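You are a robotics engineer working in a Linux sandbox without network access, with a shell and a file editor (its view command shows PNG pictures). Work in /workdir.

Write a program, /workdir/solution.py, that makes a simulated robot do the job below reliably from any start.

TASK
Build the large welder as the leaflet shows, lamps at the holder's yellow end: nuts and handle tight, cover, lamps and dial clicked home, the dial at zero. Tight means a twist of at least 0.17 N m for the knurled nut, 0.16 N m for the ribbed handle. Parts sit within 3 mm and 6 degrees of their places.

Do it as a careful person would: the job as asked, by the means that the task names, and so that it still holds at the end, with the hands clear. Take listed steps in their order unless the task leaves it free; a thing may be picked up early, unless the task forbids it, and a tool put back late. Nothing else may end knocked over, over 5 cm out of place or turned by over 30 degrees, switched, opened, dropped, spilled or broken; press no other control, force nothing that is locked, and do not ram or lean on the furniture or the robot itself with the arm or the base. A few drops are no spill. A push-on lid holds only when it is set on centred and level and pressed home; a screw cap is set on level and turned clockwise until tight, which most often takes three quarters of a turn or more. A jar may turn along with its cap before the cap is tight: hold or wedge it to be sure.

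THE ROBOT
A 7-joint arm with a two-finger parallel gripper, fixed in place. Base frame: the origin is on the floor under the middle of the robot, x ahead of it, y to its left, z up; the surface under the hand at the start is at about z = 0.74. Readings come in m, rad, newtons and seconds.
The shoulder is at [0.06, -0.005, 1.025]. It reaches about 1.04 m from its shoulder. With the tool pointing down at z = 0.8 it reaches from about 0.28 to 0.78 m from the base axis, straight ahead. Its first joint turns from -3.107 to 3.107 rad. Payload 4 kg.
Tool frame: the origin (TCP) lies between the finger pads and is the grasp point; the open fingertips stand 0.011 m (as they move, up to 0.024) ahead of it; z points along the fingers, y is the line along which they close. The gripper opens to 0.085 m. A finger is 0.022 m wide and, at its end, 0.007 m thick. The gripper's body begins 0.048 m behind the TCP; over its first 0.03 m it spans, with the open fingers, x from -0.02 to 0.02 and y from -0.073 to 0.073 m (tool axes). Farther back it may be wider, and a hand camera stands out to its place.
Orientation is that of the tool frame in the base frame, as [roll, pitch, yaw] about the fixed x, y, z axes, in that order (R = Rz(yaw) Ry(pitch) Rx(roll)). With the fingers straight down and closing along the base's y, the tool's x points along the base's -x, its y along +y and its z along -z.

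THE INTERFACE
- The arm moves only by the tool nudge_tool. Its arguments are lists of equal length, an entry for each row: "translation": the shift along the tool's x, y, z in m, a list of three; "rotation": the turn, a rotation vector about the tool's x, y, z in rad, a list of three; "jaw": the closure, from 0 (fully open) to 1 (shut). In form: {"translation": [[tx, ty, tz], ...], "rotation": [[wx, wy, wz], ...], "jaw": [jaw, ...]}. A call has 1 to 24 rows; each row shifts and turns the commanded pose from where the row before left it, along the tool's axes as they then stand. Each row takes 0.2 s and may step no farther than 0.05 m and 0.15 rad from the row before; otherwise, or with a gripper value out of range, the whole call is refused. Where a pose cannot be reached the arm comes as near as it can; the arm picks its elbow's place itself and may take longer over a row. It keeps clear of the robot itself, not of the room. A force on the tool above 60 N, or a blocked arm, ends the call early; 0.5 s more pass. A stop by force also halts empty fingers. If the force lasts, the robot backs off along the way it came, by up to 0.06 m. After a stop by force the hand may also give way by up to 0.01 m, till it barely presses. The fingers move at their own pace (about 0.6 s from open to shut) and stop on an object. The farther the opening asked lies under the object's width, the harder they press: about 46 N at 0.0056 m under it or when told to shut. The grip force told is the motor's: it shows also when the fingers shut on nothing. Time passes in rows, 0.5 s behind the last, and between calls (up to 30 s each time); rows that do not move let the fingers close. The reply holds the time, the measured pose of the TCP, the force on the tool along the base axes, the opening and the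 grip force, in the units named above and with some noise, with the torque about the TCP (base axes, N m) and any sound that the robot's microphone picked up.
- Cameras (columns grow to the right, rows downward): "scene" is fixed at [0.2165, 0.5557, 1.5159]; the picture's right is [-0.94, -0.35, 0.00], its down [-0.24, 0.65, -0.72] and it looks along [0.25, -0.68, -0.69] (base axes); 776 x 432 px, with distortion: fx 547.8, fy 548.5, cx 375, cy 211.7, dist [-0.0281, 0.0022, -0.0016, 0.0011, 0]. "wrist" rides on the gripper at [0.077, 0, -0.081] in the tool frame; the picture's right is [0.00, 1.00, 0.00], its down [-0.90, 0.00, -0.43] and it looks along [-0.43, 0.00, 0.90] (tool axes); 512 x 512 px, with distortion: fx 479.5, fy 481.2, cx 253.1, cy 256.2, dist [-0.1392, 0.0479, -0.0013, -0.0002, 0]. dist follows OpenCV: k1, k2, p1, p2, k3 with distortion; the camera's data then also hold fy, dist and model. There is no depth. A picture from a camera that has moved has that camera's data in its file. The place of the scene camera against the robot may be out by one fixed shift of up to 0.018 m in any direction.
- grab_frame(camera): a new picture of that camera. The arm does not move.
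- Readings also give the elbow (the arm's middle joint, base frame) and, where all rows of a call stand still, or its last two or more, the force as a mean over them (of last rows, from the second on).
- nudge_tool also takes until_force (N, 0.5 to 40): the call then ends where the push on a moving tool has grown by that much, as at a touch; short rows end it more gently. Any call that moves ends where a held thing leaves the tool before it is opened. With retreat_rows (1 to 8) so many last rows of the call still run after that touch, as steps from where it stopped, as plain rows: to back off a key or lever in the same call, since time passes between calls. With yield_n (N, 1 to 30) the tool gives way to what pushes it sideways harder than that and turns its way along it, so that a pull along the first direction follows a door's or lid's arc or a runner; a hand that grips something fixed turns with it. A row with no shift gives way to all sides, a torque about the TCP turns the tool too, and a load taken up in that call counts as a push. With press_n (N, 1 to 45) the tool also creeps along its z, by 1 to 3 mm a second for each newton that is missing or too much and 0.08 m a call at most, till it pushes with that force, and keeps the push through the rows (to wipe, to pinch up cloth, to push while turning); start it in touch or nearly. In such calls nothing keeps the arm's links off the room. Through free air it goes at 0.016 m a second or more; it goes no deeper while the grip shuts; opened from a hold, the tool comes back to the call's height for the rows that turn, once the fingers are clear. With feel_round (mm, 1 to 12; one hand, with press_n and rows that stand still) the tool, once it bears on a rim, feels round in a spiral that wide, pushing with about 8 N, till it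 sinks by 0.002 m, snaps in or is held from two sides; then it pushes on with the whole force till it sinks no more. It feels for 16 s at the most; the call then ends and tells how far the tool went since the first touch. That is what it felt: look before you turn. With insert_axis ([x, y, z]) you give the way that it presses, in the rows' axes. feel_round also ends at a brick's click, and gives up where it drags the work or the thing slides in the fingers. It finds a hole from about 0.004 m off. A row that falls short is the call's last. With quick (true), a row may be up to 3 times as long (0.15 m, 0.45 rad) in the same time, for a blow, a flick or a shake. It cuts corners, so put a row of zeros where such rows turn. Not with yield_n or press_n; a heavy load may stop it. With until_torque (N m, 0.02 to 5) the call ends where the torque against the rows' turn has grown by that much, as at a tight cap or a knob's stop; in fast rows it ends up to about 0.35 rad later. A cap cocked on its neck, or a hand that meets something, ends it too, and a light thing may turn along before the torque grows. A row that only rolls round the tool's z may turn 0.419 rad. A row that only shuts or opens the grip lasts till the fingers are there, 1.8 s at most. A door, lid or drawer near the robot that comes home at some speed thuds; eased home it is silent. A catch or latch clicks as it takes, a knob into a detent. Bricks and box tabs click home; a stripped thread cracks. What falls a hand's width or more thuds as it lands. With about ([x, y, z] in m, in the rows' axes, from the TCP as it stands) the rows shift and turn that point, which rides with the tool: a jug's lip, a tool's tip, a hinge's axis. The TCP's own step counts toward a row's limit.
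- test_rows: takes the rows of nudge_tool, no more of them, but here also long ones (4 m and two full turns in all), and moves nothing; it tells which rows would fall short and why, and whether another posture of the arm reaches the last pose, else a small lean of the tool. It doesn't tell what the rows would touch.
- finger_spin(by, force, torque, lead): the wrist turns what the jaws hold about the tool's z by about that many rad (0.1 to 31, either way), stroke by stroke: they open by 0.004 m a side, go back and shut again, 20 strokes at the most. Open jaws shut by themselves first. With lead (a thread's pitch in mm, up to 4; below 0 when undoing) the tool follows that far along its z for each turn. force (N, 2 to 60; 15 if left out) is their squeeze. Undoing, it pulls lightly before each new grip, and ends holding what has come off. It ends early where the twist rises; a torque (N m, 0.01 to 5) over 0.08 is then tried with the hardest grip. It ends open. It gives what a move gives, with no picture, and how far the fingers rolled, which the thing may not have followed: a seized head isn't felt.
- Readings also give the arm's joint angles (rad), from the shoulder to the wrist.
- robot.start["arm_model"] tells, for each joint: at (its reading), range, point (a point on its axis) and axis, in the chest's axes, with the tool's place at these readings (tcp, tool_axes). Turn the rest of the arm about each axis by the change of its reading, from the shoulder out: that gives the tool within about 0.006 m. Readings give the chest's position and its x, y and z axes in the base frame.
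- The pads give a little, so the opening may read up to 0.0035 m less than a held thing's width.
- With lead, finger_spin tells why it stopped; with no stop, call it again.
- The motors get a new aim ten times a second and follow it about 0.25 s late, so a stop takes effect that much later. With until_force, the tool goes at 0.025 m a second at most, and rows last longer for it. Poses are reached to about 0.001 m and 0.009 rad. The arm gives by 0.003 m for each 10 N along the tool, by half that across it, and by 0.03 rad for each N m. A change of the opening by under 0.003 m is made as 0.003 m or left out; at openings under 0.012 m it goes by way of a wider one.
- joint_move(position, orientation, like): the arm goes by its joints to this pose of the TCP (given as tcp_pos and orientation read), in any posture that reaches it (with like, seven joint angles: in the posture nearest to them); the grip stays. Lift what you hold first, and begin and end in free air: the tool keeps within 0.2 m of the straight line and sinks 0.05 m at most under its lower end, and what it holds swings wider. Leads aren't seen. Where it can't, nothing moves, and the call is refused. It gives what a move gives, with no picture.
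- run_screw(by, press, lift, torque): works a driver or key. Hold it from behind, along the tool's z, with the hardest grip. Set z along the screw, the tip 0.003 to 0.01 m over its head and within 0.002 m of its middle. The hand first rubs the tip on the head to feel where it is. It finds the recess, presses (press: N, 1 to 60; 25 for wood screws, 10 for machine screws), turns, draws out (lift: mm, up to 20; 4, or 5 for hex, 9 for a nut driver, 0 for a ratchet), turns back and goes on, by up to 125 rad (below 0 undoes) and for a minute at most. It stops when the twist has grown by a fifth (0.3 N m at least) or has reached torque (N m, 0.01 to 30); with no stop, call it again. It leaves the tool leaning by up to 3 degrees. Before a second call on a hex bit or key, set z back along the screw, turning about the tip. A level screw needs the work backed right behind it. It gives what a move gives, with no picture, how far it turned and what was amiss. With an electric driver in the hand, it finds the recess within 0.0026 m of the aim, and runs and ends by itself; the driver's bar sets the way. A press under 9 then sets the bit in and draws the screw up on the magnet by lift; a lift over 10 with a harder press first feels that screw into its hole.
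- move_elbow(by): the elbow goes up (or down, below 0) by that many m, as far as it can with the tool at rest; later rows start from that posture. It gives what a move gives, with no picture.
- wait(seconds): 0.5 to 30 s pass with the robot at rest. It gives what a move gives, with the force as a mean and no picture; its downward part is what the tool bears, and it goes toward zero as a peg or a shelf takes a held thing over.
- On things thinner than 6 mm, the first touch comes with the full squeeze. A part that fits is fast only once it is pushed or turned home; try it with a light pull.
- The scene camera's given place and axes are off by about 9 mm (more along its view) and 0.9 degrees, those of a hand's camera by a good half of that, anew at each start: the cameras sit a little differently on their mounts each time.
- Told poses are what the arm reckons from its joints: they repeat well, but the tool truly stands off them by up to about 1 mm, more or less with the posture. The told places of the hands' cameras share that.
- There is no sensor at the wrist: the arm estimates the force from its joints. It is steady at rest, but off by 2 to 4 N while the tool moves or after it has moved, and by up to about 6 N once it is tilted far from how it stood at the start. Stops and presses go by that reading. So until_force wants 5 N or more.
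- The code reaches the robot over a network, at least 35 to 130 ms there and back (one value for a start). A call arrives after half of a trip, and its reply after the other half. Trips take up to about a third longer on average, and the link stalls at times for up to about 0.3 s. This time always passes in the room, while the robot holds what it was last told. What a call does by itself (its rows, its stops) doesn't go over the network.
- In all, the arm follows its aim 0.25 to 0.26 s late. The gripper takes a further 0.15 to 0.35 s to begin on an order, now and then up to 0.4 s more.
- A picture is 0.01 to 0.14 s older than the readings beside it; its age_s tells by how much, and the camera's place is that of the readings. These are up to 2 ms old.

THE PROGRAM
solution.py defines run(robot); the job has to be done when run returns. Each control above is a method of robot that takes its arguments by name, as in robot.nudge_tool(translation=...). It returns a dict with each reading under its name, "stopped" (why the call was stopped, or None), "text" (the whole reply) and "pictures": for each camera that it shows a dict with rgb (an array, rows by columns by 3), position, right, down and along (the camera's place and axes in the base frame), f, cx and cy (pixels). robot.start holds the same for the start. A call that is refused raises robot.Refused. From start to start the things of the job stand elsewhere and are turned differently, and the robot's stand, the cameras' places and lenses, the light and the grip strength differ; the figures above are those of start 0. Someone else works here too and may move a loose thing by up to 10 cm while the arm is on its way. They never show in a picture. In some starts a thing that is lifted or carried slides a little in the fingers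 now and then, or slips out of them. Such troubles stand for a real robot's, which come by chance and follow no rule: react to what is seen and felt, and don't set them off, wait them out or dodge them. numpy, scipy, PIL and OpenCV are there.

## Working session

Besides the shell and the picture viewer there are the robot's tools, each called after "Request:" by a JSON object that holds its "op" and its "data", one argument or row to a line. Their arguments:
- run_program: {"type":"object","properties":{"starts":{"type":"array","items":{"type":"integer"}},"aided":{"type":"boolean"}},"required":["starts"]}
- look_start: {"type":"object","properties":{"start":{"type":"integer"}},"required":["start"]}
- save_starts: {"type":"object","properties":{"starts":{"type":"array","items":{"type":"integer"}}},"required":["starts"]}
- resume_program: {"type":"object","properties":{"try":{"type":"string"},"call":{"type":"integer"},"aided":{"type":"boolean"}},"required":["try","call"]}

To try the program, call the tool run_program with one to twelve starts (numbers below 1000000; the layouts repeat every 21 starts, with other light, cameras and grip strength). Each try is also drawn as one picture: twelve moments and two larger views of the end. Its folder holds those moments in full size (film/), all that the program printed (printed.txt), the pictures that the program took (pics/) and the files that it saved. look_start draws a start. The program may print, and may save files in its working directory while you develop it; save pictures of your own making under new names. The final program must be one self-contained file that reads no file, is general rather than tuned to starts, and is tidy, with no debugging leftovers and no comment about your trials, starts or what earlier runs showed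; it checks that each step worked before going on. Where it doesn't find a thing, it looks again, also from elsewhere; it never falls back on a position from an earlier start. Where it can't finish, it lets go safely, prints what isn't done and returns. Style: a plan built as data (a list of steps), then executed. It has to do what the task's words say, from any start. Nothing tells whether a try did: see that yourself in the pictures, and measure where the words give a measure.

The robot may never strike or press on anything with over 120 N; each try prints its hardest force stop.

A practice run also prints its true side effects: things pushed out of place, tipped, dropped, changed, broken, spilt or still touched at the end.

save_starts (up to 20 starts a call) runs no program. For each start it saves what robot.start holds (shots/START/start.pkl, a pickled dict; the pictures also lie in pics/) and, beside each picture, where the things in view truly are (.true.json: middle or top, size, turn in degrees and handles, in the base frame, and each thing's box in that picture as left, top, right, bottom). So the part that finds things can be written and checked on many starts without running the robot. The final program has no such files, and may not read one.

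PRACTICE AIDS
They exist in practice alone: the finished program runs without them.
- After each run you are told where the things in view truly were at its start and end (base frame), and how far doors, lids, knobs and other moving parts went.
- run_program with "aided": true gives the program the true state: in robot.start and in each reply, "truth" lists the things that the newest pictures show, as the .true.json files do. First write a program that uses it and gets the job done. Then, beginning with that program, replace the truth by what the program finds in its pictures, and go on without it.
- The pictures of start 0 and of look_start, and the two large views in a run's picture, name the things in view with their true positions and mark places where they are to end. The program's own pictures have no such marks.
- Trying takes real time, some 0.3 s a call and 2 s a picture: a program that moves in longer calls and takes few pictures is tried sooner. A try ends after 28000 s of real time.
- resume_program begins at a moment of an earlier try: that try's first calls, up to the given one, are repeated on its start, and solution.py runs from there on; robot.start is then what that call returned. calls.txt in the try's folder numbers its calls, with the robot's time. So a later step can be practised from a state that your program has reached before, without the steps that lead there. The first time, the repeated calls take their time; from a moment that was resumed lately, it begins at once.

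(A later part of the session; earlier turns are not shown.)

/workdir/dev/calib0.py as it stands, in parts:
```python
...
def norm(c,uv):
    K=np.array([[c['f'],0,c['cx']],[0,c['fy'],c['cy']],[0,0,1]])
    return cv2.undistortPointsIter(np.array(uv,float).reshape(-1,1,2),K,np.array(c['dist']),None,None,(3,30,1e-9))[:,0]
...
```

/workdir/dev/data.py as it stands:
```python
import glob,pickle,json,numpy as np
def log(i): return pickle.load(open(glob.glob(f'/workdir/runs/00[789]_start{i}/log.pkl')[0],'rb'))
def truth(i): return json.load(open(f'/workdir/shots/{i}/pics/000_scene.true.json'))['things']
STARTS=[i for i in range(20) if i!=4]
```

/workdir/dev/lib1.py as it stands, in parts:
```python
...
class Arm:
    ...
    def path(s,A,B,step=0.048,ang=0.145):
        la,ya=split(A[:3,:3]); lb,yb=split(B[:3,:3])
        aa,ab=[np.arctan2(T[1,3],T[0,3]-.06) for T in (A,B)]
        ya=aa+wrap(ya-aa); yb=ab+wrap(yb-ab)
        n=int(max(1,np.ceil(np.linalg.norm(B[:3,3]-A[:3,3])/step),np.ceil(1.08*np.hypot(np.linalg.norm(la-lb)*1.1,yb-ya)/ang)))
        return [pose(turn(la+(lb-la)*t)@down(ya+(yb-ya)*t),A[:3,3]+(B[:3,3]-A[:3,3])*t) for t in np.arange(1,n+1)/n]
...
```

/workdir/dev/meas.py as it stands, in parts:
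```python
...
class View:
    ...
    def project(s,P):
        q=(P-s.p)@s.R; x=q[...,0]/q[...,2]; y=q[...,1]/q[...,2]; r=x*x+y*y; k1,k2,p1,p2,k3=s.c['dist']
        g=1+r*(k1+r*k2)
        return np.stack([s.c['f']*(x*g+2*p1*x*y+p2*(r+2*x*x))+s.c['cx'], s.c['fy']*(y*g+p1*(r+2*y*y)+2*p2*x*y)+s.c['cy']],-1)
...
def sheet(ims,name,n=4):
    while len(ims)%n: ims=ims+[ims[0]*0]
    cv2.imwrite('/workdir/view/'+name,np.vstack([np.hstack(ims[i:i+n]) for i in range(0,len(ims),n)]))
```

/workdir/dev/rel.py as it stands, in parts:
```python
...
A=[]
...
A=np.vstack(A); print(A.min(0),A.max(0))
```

View /workdir/start0/pics/000_scene.png

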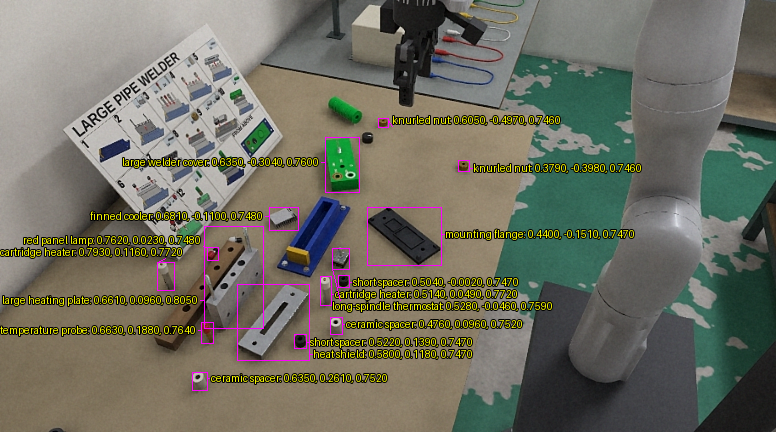

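```bash
cd /workdir; python3 -c "
import sys; sys.path.insert(0,'dev')
from data import *
for t in truth(0): print(t)
L=log(0)
print(L[12]['truth'][:3])
import pickle
for r in ('004','006'):
    print([l['name'] for l in pickle.load(open(f'runs/{r}_start0/log.pkl','rb'))])
"; ls runs/004_start0 runs/004_start0/pics | head -30; which gcc g++ cc clang; python3 -c "import numba" 
```

```text
{'name': 'large heating plate', 'centre': [0.661, 0.096, 0.805], 'size': [0.132, 0.02, 0.13], 'yaw': -91.0, 'tilt': 0, 'foot_top_z': [0.74, 0.869], 'box': [204, 226, 263, 328]}
{'name': 'cartridge heater', 'centre': [0.793, 0.116, 0.772], 'size': [0.016, 0.016, 0.064], 'yaw': 81.0, 'tilt': 0, 'foot_top_z': [0.74, 0.804], 'box': [157, 262, 174, 290]}
{'name': 'cartridge heater', 'centre': [0.514, 0.049, 0.772], 'size': [0.016, 0.016, 0.064], 'yaw': -26.0, 'tilt': 0, 'foot_top_z': [0.74, 0.804], 'box': [320, 276, 331, 305]}
{'name': 'temperature probe', 'centre': [0.663, 0.188, 0.764], 'size': [0.012, 0.012, 0.048], 'yaw': 51.0, 'tilt': 0, 'foot_top_z': [0.74, 0.788], 'box': [201, 322, 213, 343]}
{'name': 'ceramic spacer', 'centre': [0.476, 0.096, 0.752], 'size': [0.018, 0.017, 0.024], 'yaw': 14.0, 'tilt': 0, 'foot_top_z': [0.74, 0.764], 'box': [330, 317, 342, 334]}
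{'name': 'short spacer', 'centre': [0.522, 0.139, 0.747], 'size': [0.018, 0.017, 0.014], 'yaw': 10.0, 'tilt': 0, 'foot_top_z': [0.74, 0.754], 'box': [294, 334, 306, 348]}
{'name': 'ceramic spacer', 'centre': [0.635, 0.261, 0.752], 'size': [0.018, 0.017, 0.024], 'yaw': 41.0, 'tilt': 0, 'foot_top_z': [0.74, 0.764], 'box': [192, 372, 207, 390]}
{'name': 'short spacer', 'centre': [0.504, -0.002, 0.747], 'size': [0.018, 0.017, 0.014], 'yaw': -7.0, 'tilt': 0, 'foot_top_z': [0.74, 0.754], 'box': [338, 275, 349, 287]}
{'name': 'heat shield', 'centre': [0.58, 0.118, 0.747], 'size': [0.14, 0.048, 0.015], 'yaw': -97.0, 'tilt': 0, 'foot_top_z': [0.74, 0.755], 'box': [237, 284, 309, 360]}
{'name': 'mounting flange', 'centre': [0.44, -0.151, 0.747], 'size': [0.15, 0.058, 0.015], 'yaw': 150.0, 'tilt': 0, 'foot_top_z': [0.74, 0.755], 'box': [367, 207, 441, 265]}
{'name': 'long-spindle thermostat', 'centre': [0.528, -0.046, 0.759], 'size': [0.031, 0.023, 0.039], 'yaw': 88.0, 'tilt': 0, 'foot_top_z': [0.74, 0.779], 'box': [332, 248, 349, 269]}
{'name': 'finned cooler', 'centre': [0.681, -0.11, 0.748], 'size': [0.048, 0.031, 0.015], 'yaw': -125.0, 'tilt': 0, 'foot_top_z': [0.74, 0.755], 'box': [269, 207, 298, 230]}
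{'name': 'knurled nut', 'centre': [0.379, -0.398, 0.746], 'size': [0.022, 0.021, 0.013], 'yaw': 5.0, 'tilt': 0, 'foot_top_z': [0.74, 0.753], 'box': [458, 160, 469, 171]}
{'name': 'knurled nut', 'centre': [0.605, -0.497, 0.746], 'size': [0.022, 0.021, 0.013], 'yaw': -157.0, 'tilt': 0, 'foot_top_z': [0.74, 0.753], 'box': [378, 118, 388, 127]}
{'name': 'large welder cover', 'centre': [0.635, -0.304, 0.76], 'size': [0.15, 0.058, 0.04], 'yaw': -60.0, 'tilt': 0, 'foot_top_z': [0.74, 0.78], 'box': [325, 137, 359, 192]}
{'name': 'red panel lamp', 'centre': [0.762, 0.023, 0.748], 'size': [0.016, 0.016, 0.024], 'yaw': -90.0, 'tilt': 90, 'foot_top_z': [0.74, 0.756], 'box': [207, 247, 218, 260]}
[{'name': 'large heating plate', 'centre': [0.661, 0.096, 0.805], 'size': [0.132, 0.02, 0.13], 'yaw': -91.0, 'tilt': 0, 'foot_top_z': [0.74, 0.869]}, {'name': 'cartridge heater', 'centre': [0.793, 0.116, 0.772], 'size': [0.016, 0.016, 0.064], 'yaw': 81.0, 'tilt': 0, 'foot_top_z': [0.74, 0.804]}, {'name': 'cartridge heater', 'centre': [0.514, 0.049, 0.772], 'size': [0.016, 0.016, 0.064], 'yaw': -26.0, 'tilt': 0, 'foot_top_z': [0.74, 0.804]}]
['holder', 'holder', 'holder', 'plate', 'plate', 'plate', 'shield', 'shield', 'shield', 'flange', 'flange', 'flange', 'thermo', 'thermo', 'thermo', 'cooler', 'cooler', 'cooler', 'nut', 'nut', 'nut', 'cover', 'cover', 'cover', 'dial', 'dial', 'handle', 'handle', 'heater', 'heater', 'heater', 'lamps', 'lamps']
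['holder', 'holder', 'holder', 'plate', 'plate', 'plate', 'probe', 'probe', 'probe', 'shield', 'shield', 'shield', 'heater', 'heater', 'thermo', 'thermo', 'flange', 'flange', 'cooler', 'cooler', 'cooler', 'lamps', 'lamps', 'lamps', 'cover', 'cover', 'cover', 'dial', 'dial', 'dial', 'nut', 'nut', 'handle']
runs/004_start0:
calls.txt
film
film.png
log.pkl
pics
printed.txt
solution.py

runs/004_start0/pics:
000_scene.json
000_scene.png
000_wrist.json
000_wrist.png
004_wrist.json
004_wrist.png
010_wrist.json
010_wrist.png
016_wrist.json
016_wrist.png
020_wrist.json
020_wrist.png
025_wrist.json
025_wrist.png
029_wrist.json
029_wrist.png
034_wrist.json
034_wrist.png
040_wrist.json
040_wrist.pngwhich: no gcc in (/usr/local/sbin:/usr/local/bin:/usr/sbin:/usr/bin:/sbin:/bin)
which: no g++ in (/usr/local/sbin:/usr/local/bin:/usr/sbin:/usr/bin:/sbin:/bin)
which: no cc in (/usr/local/sbin:/usr/local/bin:/usr/sbin:/usr/bin:/sbin:/bin)
which: no clang in (/usr/local/sbin:/usr/local/bin:/usr/sbin:/usr/bin:/sbin:/bin)
Traceback (most recent call last):
  File "<string>", line 1, in <module>
    import numba
ModuleNotFoundError: No module named 'numba'
```

```bash
cd /workdir/dev; python3 -c "
import pickle,cv2,numpy as np
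L=pickle.load(open('../runs/006_start0/log.pkl','rb'))
idx=[0,3,6,9,12,14,16,18,21,22,24,27,28,30,32,2]
ims=[cv2.resize(L[i]['cam']['rgb'][:,:,::-1],(384,384),interpolation=cv2.INTER_AREA) for i in idx]
cv2.imwrite('../view/a.png',np.vstack([np.hstack(ims[i:i+4]) for i in range(0,16,4)]))
"
```

```text
(no output)
```

View /workdir/view/a.png

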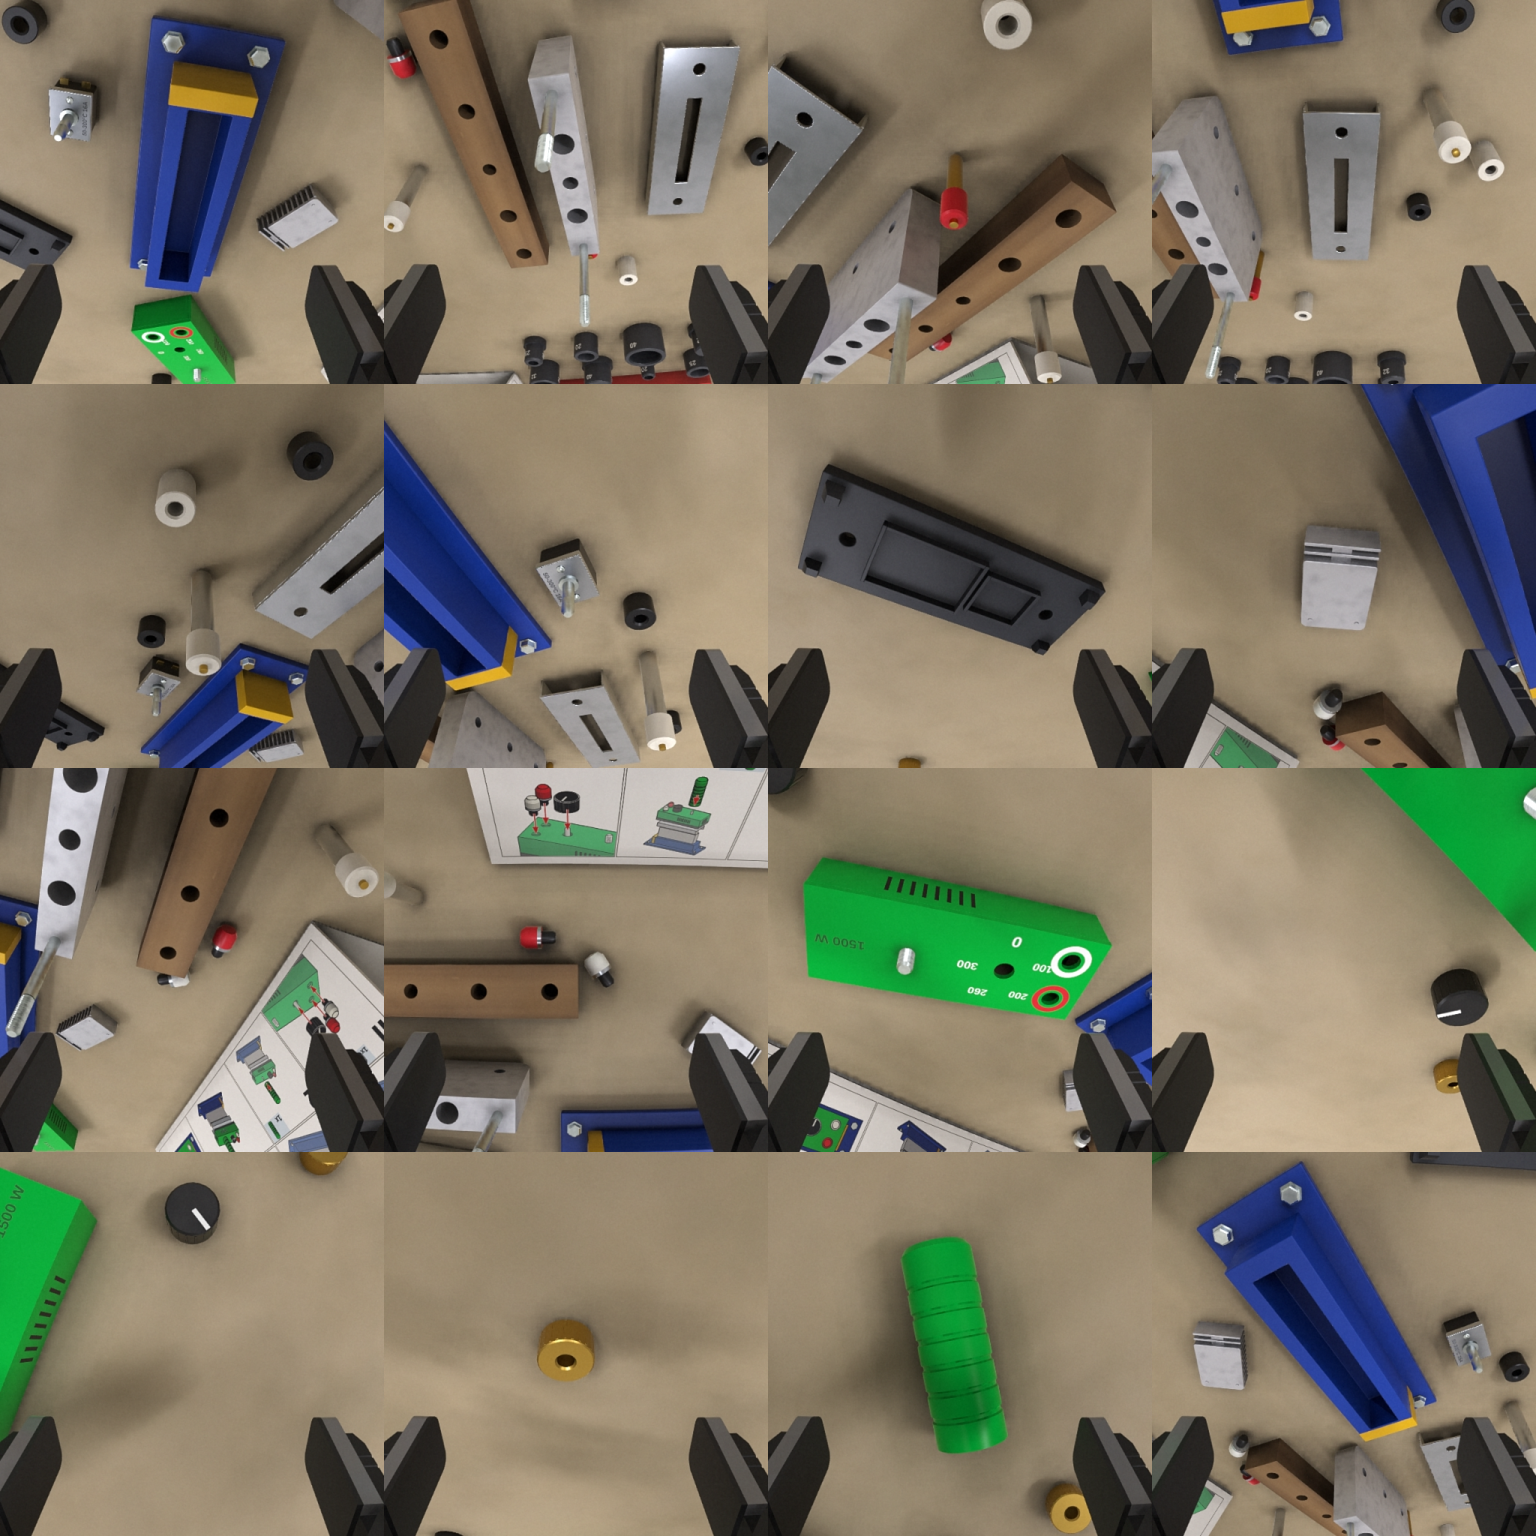

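```bash
cd /workdir/dev; cat m2.py | head -60; python3 -c "
import pickle,cv2,numpy as np
from meas import *
from data import *
ims=[]
D=np.load('D006.npy')
def crop(l,P,half):
    v=View(l['cam'],D); uv=v.project(np.array(P)); k=150/(half*480/np.linalg.norm(v.p-P))
    im=cv2.warpAffine(v.rgb[:,:,::-1],np.array([[k,0,150-k*uv[0]],[0,k,150-k*uv[1]]]),(300,300),flags=cv2.INTER_CUBIC)
    return (255*(im/255.)**.7).astype(np.uint8)
for r in ('004','006'):
    L=pickle.load(open(f'../runs/{r}_start0/log.pkl','rb'))
    for l in L:
        if l['name']=='thermo': ims.append(crop(l,[.528,-.046,.755],.028))
for r in ('004','006'):
    L=pickle.load(open(f'../runs/{r}_start0/log.pkl','rb'))
    for l in L:
        if l['name']=='cooler': ims.append(crop(l,[.681,-.11,.748],.036))
sheet(ims[:10],'a.png',5)
"
```

```text
from meas import *
from m1 import holder,plate,shield,flange,cover
L=pickle.load(open('/workdir/runs/006_start0/log.pkl','rb')); D=np.load('D006.npy'); V=[View(l['cam'],D) for l in L]
N=lambda *n:[i for i,l in enumerate(L) if l['name'] in n]
def holder(a,b,t,l,w,h,sl,sw,bx,by,bh,**k): return [('box',-a,a,-b,b,0,t),('box',-l,l,-w,w,t,h),('seg',(-sl,-w,h),(-sl,w,h)),('rect',-sl,sl,-sw,sw,h)]+[('cyl',i*bx,j*by,5.3,t,bh) for i in (-1,1) for j in (-1,1)]
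def pin(r,R,h0,h1,tr,th,**k): return [('cyl',0,0,r,0,h0),('cyl',0,0,R,h0,h1),('cyl',0,0,tr,h1,th)]
def tube(R,r,h,**k): return [('cyl',0,0,R,0,h),('ring',0,0,h,r)]
def dial(R,h,**k): return [('cyl',0,0,R,0,h)]
def thermo(a,b,h0,A,B,h1,sr,sh,cr,ch,**k): return [('box',-a,a,-b,b,0,h0),('box',-A,A,-B,B,h0,h1),('cyl',0,0,sr,h1,sh),('cyl',0,0,cr,h1,ch)]
def cooler(a,b,h,x0,x1,w,h1,**k): return [('box',-a,a,-b,b,0,h),('box',x0,x1,-w,w,h,h1)]
def handle(R,h,r,**k): return [('cyl',0,0,R,-h/2,h/2),('ring',0,0,-h/2,r)]
def lamp(r,R,h0,h1,h2,**k): return [('cyl',0,0,r,-12,h0-12),('cyl',0,0,R,h0-12,h1-12),('cyl',0,0,R-.3,h1-12,h2-12)]
def rack(a,b,h,**k): return [('box',-a,a,-b,b,0,h)]
if __name__=='__main__':
    ims=[]
    def run(f,d,vs,show,**k):
        d=fit(f,d,[V[i] for i in vs],**k); ims.extend(overlay(f,d,V[vs[i]],380) for i in show); return d
    Z=740; F=['z']; FY=['z','yaw']; S=(4,3,2,1.5,1,1,.8,.8)
    run(holder,dict(x=600.3,y=-88.5,yaw=-90,z=Z,a=97,b=34,t=6,l=78,w=20.5,h=36,sl=67,sw=10.6,bh=10,bx=88,by=22),N('holder','cooler'),[0],fixed=F,sig=S)
    run(plate,dict(x=661,y=96.5,yaw=-91,z=Z,a=66,b=10,h=70,sx=56,sr=3,sh=128,hx=27,hr=6.3,pr=4.3),N('plate'),[],fixed=F,sig=S)
    run(shield,dict(x=580,y=118.5,yaw=-97,z=Z,a=70,b=24,h=15,sx=56,sr=3.7,l=36,w=5),N('shield','heater'),[],fixed=F,sig=S)
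    run(flange,dict(x=440.5,y=-150.5,yaw=150.5,z=Z,a=75,b=29,h=7,sx=56,sr=3.8,rh=9,p0=-39,p1=-13,pw=11.5,q0=-8.5,q1=41.5,qw=16,gx=67,gy=21,gh=15,gs=2),N('flange'),[0,1],fixed=F,sig=S[2:])
    run(cover,dict(x=635.5,y=-302,yaw=-60.3,z=Z,a=75,b=29,h=28,lx=-58,ly=14,r1=5,r2=7,r3=10.7,dx=-26,dr=4.5,sx=23,sr=4,sh=40),N('cover'),[0,2],fixed=F,sig=S)
    run(pin,dict(x=514,y=49,yaw=0,z=Z,r=6,R=8,h0=46,h1=60,tr=2,th=64),N('heater'),[0],fixed=FY,sig=S)
    run(pin,dict(x=663,y=188,yaw=0,z=Z,r=4,R=6,h0=32,h1=45,tr=2,th=48),N('probe'),[0],fixed=FY,sig=S)
    run(tube,dict(x=476,y=96,yaw=0,z=Z,r=4,R=9,h=24),N('heater','shield'),[0],fixed=FY,sig=S)
    run(tube,dict(x=504,y=-2,yaw=0,z=Z,r=4,R=9,h=14),N('heater','thermo'),[],fixed=FY,sig=S)
    run(tube,dict(x=379,y=-398,yaw=0,z=Z,r=3.5,R=11,h=13),N('nut'),[0],fixed=FY,sig=S)
    run(dial,dict(x=568,y=-381,yaw=0,z=Z,R=12,h=16),N('dial'),[0],fixed=FY,sig=S)
    run(thermo,dict(x=528,y=-47.5,yaw=88,z=Z,a=13,b=11,h0=14,A=14,B=11.5,h1=16,sr=3,sh=38,cr=5,ch=19),N('thermo','holder'),[0,1],fixed=F,sig=S)
    run(cooler,dict(x=681,y=-110,yaw=-125,z=Z,a=24,b=15.5,h=14,x0=-24,x1=15,w=15,h1=15),N('cooler'),[0,1],fixed=F,sig=S)
    run(handle,dict(x=709,y=-502,yaw=-27,pitch=90,z=757,R=17,h=86,r=4),N('handle','dial'),[0],fixed=['pitch'],sig=(8,6)+S)
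    run(lamp,dict(x=762,y=23,yaw=-90,pitch=-90,z=748,r=5,R=8,h0=10,h1=13,h2=24),N('lamps'),[1],sig=S)
    run(lamp,dict(x=738,y=-21,yaw=-147,pitch=-90,z=748,r=5,R=8,h0=10,h1=13,h2=24),N('lamps'),[0,1],sig=S)
    sheet(ims,'a.png',5)
```

View /workdir/view/a.png

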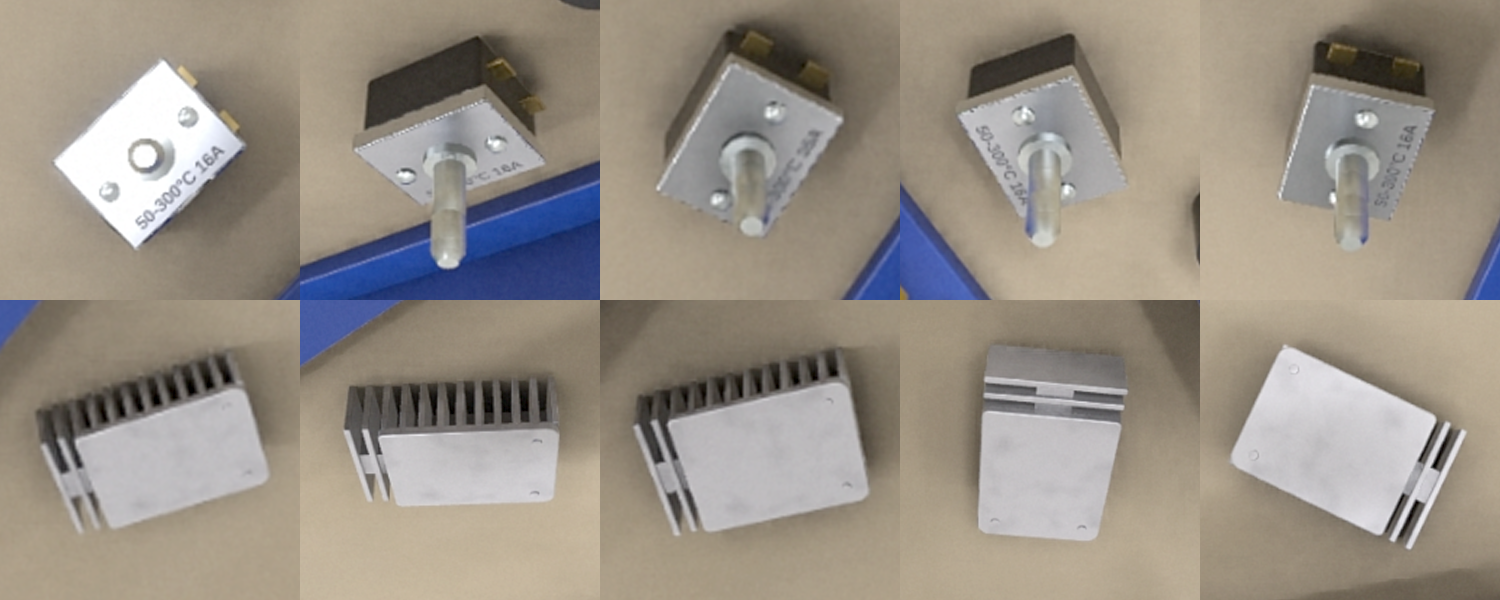

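```bash
mkdir -p /workdir/src; cd /workdir/src; cat > p1_geo.py <<'EOF'
"""Builds the large pipe welder as its leaflet shows.

Every part is a small model of boxes and rods. The hand camera is calibrated against the
holder and the fingers, the parts are found and measured by fitting their models to its
pictures, and PLAN is then carried out step by step, each step being checked.
"""
import itertools
from dataclasses import dataclass, field

import cv2
import numpy as np
from scipy.spatial.transform import Rotation

MM = 1e-3
PI = np.pi
TABLE = 0.74
X, Y, Z = np.eye(3)
inv = np.linalg.inv
norm = np.linalg.norm


# ---------------------------------------------------------------- poses

def pose(position=(0, 0, 0), rotation=np.eye(3)):
    T = np.eye(4)
    T[:3, :3], T[:3, 3] = rotation, position
    return T


def turn(vector):
    return pose(rotation=cv2.Rodrigues(np.array(vector, float))[0])


def rotvec(T):
    return Rotation.from_matrix(T[:3, :3]).as_rotvec()


def place(T, points):
    return np.asarray(points) @ T[:3, :3].T + T[:3, 3]


def twisted(T, twist, centre):
    """T shifted by twist[:3] and turned about centre by twist[3:]."""
    return pose(centre + twist[:3]) @ turn(twist[3:]) @ pose(-centre) @ T


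def apart(A, B):
    """Distance and angle between two poses."""
    return norm(A[:3, 3] - B[:3, 3]), norm(rotvec(inv(A) @ B))


def wrap(angle):
    return (angle + PI) % (2 * PI) - PI


def heading(vector):
    return np.arctan2(vector[1], vector[0])


def outward(angle):
    return np.array([np.cos(angle), np.sin(angle), 0.0])


def spread(low, high, step):
    """Middles of the equal pieces, none longer than step, that fill an interval."""
    count = max(1, int(np.ceil((high - low) / step)))
    return low + (np.arange(count) + 0.5) * (high - low) / count


def grid(*axes):
    return np.stack(np.meshgrid(*axes, indexing="ij"), -1).reshape(-1, len(axes))


# ---------------------------------------------------------------- shapes

(BENCH, BLUE, GOLD, GREEN, RED, BLACK, WHITE, GREY, WOOD, SHINY, HOLE, PAPER) = range(12)


def box(x0, x1, y0, y1, z0, z1, colour):
    return x0, x1, y0, y1, z0, z1, False, colour


def slab(x, y, z0, z1, colour):
    return box(-x, x, -y, y, z0, z1, colour)


def rod(radius, z0, z1, colour, x=0.0, y=0.0):
    return x - radius, x + radius, y - radius, y + radius, z0, z1, True, colour


def spot(radius, z, colour=HOLE, x=0.0, y=0.0):
    """A hole or a round mark in a top face."""
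    return rod(radius, z - 0.5, z, colour, x, y)


def patch(x0, x1, y0, y1, z, colour=HOLE):
    """A slot or a straight mark in a top face."""
    return box(x0, x1, y0, y1, z - 0.5, z, colour)


class Shape:
    """Boxes and upright rods, given in mm. Where faces coincide, the later solid shows."""

    def __init__(self, *solids):
        table = np.array(solids, float)
        self.low, self.high = table[:, 0:6:2] * MM, table[:, 1:6:2] * MM
        self.middle, self.half = (self.high + self.low) / 2, (self.high - self.low) / 2
        self.round, self.colour = table[:, 6] > 0, table[:, 7].astype(int)
        self.corners = grid(*zip(self.low.min(0), self.high.max(0)))
        self.centre = self.corners.mean(0)
        self.radius = norm(self.corners[0] - self.centre)
        self.spacing = np.clip(self.radius / 20, 1.0 * MM, 8 * MM)
        self.rims = [np.vstack(column) for column in zip(*self._rims())]

    def _rims(self):
        for middle, half, is_round in zip(self.middle, self.half, self.round):
            if is_round:
                angles = spread(0, 2 * PI, min(0.5, self.spacing / half[0]))
                ring = np.c_[np.cos(angles), np.sin(angles), 0 * angles]
                for side in (-1, 1):
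                    yield middle + (ring + side * Z) * half, np.cross(Z, ring)
                continue
            for axis in np.flatnonzero(half > 1.2 * MM):
                steps = [[-h, h] for h in half]
                steps[axis] = spread(0.8 * MM - half[axis], half[axis] - 0.8 * MM, self.spacing)
                points = middle + grid(*steps)
                yield points, np.tile(np.eye(3)[axis], (len(points), 1))

    def edges(self, eye):
        """Points on the edges and outlines as seen from eye, with their tangents."""
        points, tangents = [self.rims[0]], [self.rims[1]]
        for index in np.flatnonzero(self.round & (self.half[:, 2] > 1.2 * MM)):
            middle, (radius, _, reach) = self.middle[index], self.half[index]
            sight = (eye - middle)[:2]
            if norm(sight) > 1.5 * radius:
                heights = spread(0.8 * MM - reach, reach - 0.8 * MM, self.spacing)
                for side in (-1, 1):
                    angle = heading(sight) + side * np.arccos(radius / norm(sight))
                    points.append(middle + radius * outward(angle) + np.outer(heights, Z))
                    tangents.append(np.tile(Z, (len(heights), 1)))
        return np.vstack(points), np.vstack(tangents)

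    def cast(self, origin, rays, shrink=0.0):
        """How far each ray goes to the first solid (inf where it misses), and which that is."""
        half = np.maximum(self.half - shrink, 1e-6)
        start = ((origin[..., None, :] - self.middle) / half).T.astype(np.float32)
        start = start.reshape(3, len(half), -1)
        way = (rays[:, None, :] / half).T.astype(np.float32) + np.float32(1e-9)
        centre, width = -start / way, abs(1 / way)
        if self.round.any():
            (sx, sy), (wx, wy) = start[:2, self.round], way[:2, self.round]
            square = wx * wx + wy * wy
            centre[:2, self.round] = -(sx * wx + sy * wy) / square
            width[:2, self.round] = np.sqrt(np.maximum(square - (sx * wy - sy * wx) ** 2, 0)) / square
        enter, leave = (centre - width).max(0), (centre + width).min(0)
        enter = np.where((enter < leave) & (leave > 0), enter, np.inf)
        enter *= 1 - 2e-5 * np.arange(len(half), dtype=np.float32)[:, None]
        return enter.min(0), enter.argmin(0)

    def distance(self, points):
        """Distance of points from the shape (below zero inside)."""
        offset = abs(points[:, None, :] - self.middle)
        offset[:, self.round, 0] = norm(offset[:, self.round, :2], axis=2)
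        offset[:, self.round, 1] = 0
        offset -= self.half
        return (norm(np.maximum(offset, 0), axis=2) + np.minimum(offset.max(2), 0)).min(1)


SIDES = (-1, 1)
STUD = 56.0


@dataclass(eq=False)
class Kind:
    """A kind of thing. Its frame has the origin under its middle, z up as it is fitted and
    x away from the holder's yellow end."""
    name: str
    shape: Shape
    count: int = 1
    same: int = 1       # turns about z in which it is the same; 0 for a round thing
    alike: int = 1      # turns about z in which it looks much the same
    rests: tuple = (0,)  # leans about y, in degrees, in which it can stand or lie


def lamp(name, colour):
    return Kind(name, Shape(rod(4.2, 0, 9.3, BLACK), rod(8, 9.3, 12, SHINY), rod(7.6, 12, 22, colour),
                            rod(5.2, 22, 24, colour)), same=0, rests=(90, 0, 180))


def tube(name, radius, height, bore, colour):
    return Kind(name, Shape(rod(radius, 0, height, colour), spot(bore, height, SHINY)),
                count=2, same=0, rests=(0, 90))


HOLDER = Kind("holder", Shape(
    slab(98, 34, 0, 6, BLUE), box(-67, 78, -20, 20, 6, 36, BLUE), box(-78, -67, -20, 20, 6, 36, GOLD),
    patch(-67, 67, -10.7, 10.7, 36, BLUE),
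    *[rod(5.3, 6, 9.5, SHINY, 88 * i, 22 * j) for i in SIDES for j in SIDES]), alike=2)
LEAFLET = Kind("leaflet", Shape(box(0, 3, -210, 210, 0, 300, PAPER)), rests=(25,))
RACK = Kind("rack", Shape(slab(115, 18, 0, 24, WOOD)), same=2)
PLATE = Kind("heating plate", Shape(
    slab(66, 10, 0, 70, GREY), spot(4.3, 70), *[spot(6.3, 70, HOLE, 27 * i) for i in SIDES],
    *[rod(2.85, 70, 130, SHINY, STUD * i) for i in SIDES]), same=2)
PROBE = Kind("temperature probe", Shape(
    rod(3.6, 0, 32, GOLD), rod(6, 32, 45, RED), rod(1.8, 45, 48, GOLD)), same=0, rests=(0, 90))
HEATER = Kind("cartridge heater", Shape(
    rod(5.75, 0, 48, SHINY), rod(8.2, 48, 61, WHITE), rod(1.8, 61, 64, GOLD)), count=2, same=0, rests=(0, 90))
CERAMIC = tube("ceramic spacer", 9, 24, 4.2, WHITE)
SHIELD = Kind("heat shield", Shape(
    slab(70, 24, 12.5, 14.5, GREY), box(-70, 70, -24, -22, 0, 12.5, SHINY), box(-70, 70, 22, 24, 0, 12.5, SHINY),
    patch(-36, 36, -4.8, 4.8, 14.5), *[spot(3.6, 14.5, HOLE, STUD * i) for i in SIDES]), same=2)
SPACER = tube("short spacer", 8.8, 14, 4.2, BLACK)
FLANGE = Kind("mounting flange", Shape(
    slab(75, 29, 0, 8, BLACK), *[spot(3.8, 8, HOLE, STUD * i) for i in SIDES],
    box(-40.2, -10.7, -14, 14, 8, 10, BLACK), patch(-38.2, -12.7, -12, 12, 10, BLACK),
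    box(-10.7, 43.6, -18.4, 18.4, 8, 10, BLACK), patch(-8.9, 41.6, -16.4, 16.4, 10, BLACK),
    *[box(67 * i - 3, 67 * i + 3, 21 * j - 3, 21 * j + 3, 8, 15, BLACK) for i in SIDES for j in SIDES]), alike=2)
NUT = tube("knurled nut", 11, 12.6, 3.6, GOLD)
THERMOSTAT = Kind("thermostat", Shape(
    slab(12.5, 10.7, 0, 15, BLACK), slab(14.2, 11.4, 15, 17, GREY), rod(2.8, 17, 39, SHINY),
    *[box(12.5, 16.7, 6.5 * j - 2.5, 6.5 * j + 2.5, 8, 9, GOLD) for j in SIDES]), alike=4)
COOLER = Kind("cooler", Shape(
    slab(24, 15.5, 0, 14, SHINY), box(-24, 16, -15.5, 15.5, 14, 15, GREY),
    *[patch(x, x + 2.6, -15.5, 15.5, 14) for x in (16, 20)]), alike=2)
COVER = Kind("cover", Shape(
    slab(75, 29, 0, 28, GREEN), spot(10.7, 28, WHITE, -59, -14), spot(10.7, 28, RED, -59, 14),
    *[spot(r, 28, colour, -59, 14 * j) for r, colour in ((7, GREEN), (4.8, HOLE)) for j in SIDES],
    spot(5.1, 28, HOLE, -26.8), rod(4, 28, 40, SHINY, 24)), alike=2)
DIAL = Kind("dial", Shape(rod(12.5, 0, 16, BLACK), patch(-1, 1, -12, -1, 16, WHITE)), alike=24)
WHITE_LAMP, RED_LAMP = lamp("white lamp", WHITE), lamp("red lamp", RED)
HANDLE = Kind("handle", Shape(rod(17, 0, 92, GREEN), rod(4, 0, 0.5, HOLE)), same=0, rests=(90, 0))

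KINDS = (HOLDER, LEAFLET, COVER, RACK, PLATE, FLANGE, SHIELD, HANDLE, COOLER, THERMOSTAT,
         DIAL, NUT, SPACER, HEATER, PROBE, CERAMIC, RED_LAMP, WHITE_LAMP)


@dataclass(eq=False)
class Thing:
    """One thing of a kind, where it is taken to be."""
    kind: Kind
    pose: np.ndarray
    score: float = 0.0

    @property
    def shape(self):
        return self.kind.shape

    @property
    def centre(self):
        return place(self.pose, self.shape.centre)

    def cast(self, origin, rays, shrink=0.0):
        return self.shape.cast(place(inv(self.pose), origin), rays @ self.pose[:3, :3], shrink)


def resting(kind, lean, floor=TABLE):
    """Pose of a kind that rests with this lean (degrees), its centre over the origin."""
    shape, T = kind.shape, turn(np.radians(lean) * Y)
    lowest = place(T, shape.corners)[:, 2].min()
    return pose(place(T, shape.centre) * [-1, -1, 0] + (floor - lowest) * Z) @ T


def tip_ahead(width):
    """How far the fingertips stand ahead of the TCP at this opening."""
    return np.sqrt(0.05685 ** 2 - (width / 2 - 0.0053) ** 2) - 0.0321


def fingers(width, swell=0.0):
    """The two finger pads in the tool frame; swollen, they also cover the links behind."""
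    tip, inner = tip_ahead(width) / MM, width / 2 / MM
    solids = []
    for side in SIDES:
        pad = sorted(side * np.array([inner - swell, inner + 7 + swell]))
        solids.append(box(-11 - swell, 11 + swell, *pad, tip - 37.5, tip + swell, BLACK))
        if swell:
            link = sorted(side * np.array([inner + 5, inner + 35]))
            solids.append(box(-14, 14, *link, -50, tip - 8, BLACK))
    return Kind("fingers", Shape(*solids))
EOF
cd /workdir/dev; python3 -c "
import pickle,cv2,numpy as np
L=pickle.load(open('../runs/005_start0/log.pkl','rb'))
print([(l['name'],round(l.get('w',0),4)) for l in L])
ims=[l['cam']['rgb'][256:,:,::-1] for l in L if l['cam']['rgb'].shape[0]==512][:6]
im=np.vstack([np.hstack(ims[i:i+3]) for i in (0,3)])
cv2.imwrite('../view/a.png',(255*(im/255.)**.6).astype(np.uint8))
"
```

```text
[('jaw0.0', 0.0852), ('jaw0.2', 0.0684), ('jaw0.4', 0.0512), ('jaw0.6', 0.0344), ('jaw0.7', 0.0252), ('jaw0.8', 0.0172), ('jaw0.9', 0.0084), ('jaw1.0', 0.0), ('portrait', 0.0852), ('portrait', 0.0256), ('portrait', 0.0852), ('leaf', 0.0852), ('leaf', 0.0852), ('leaf', 0.0852), ('leaf', 0.0852)]
```

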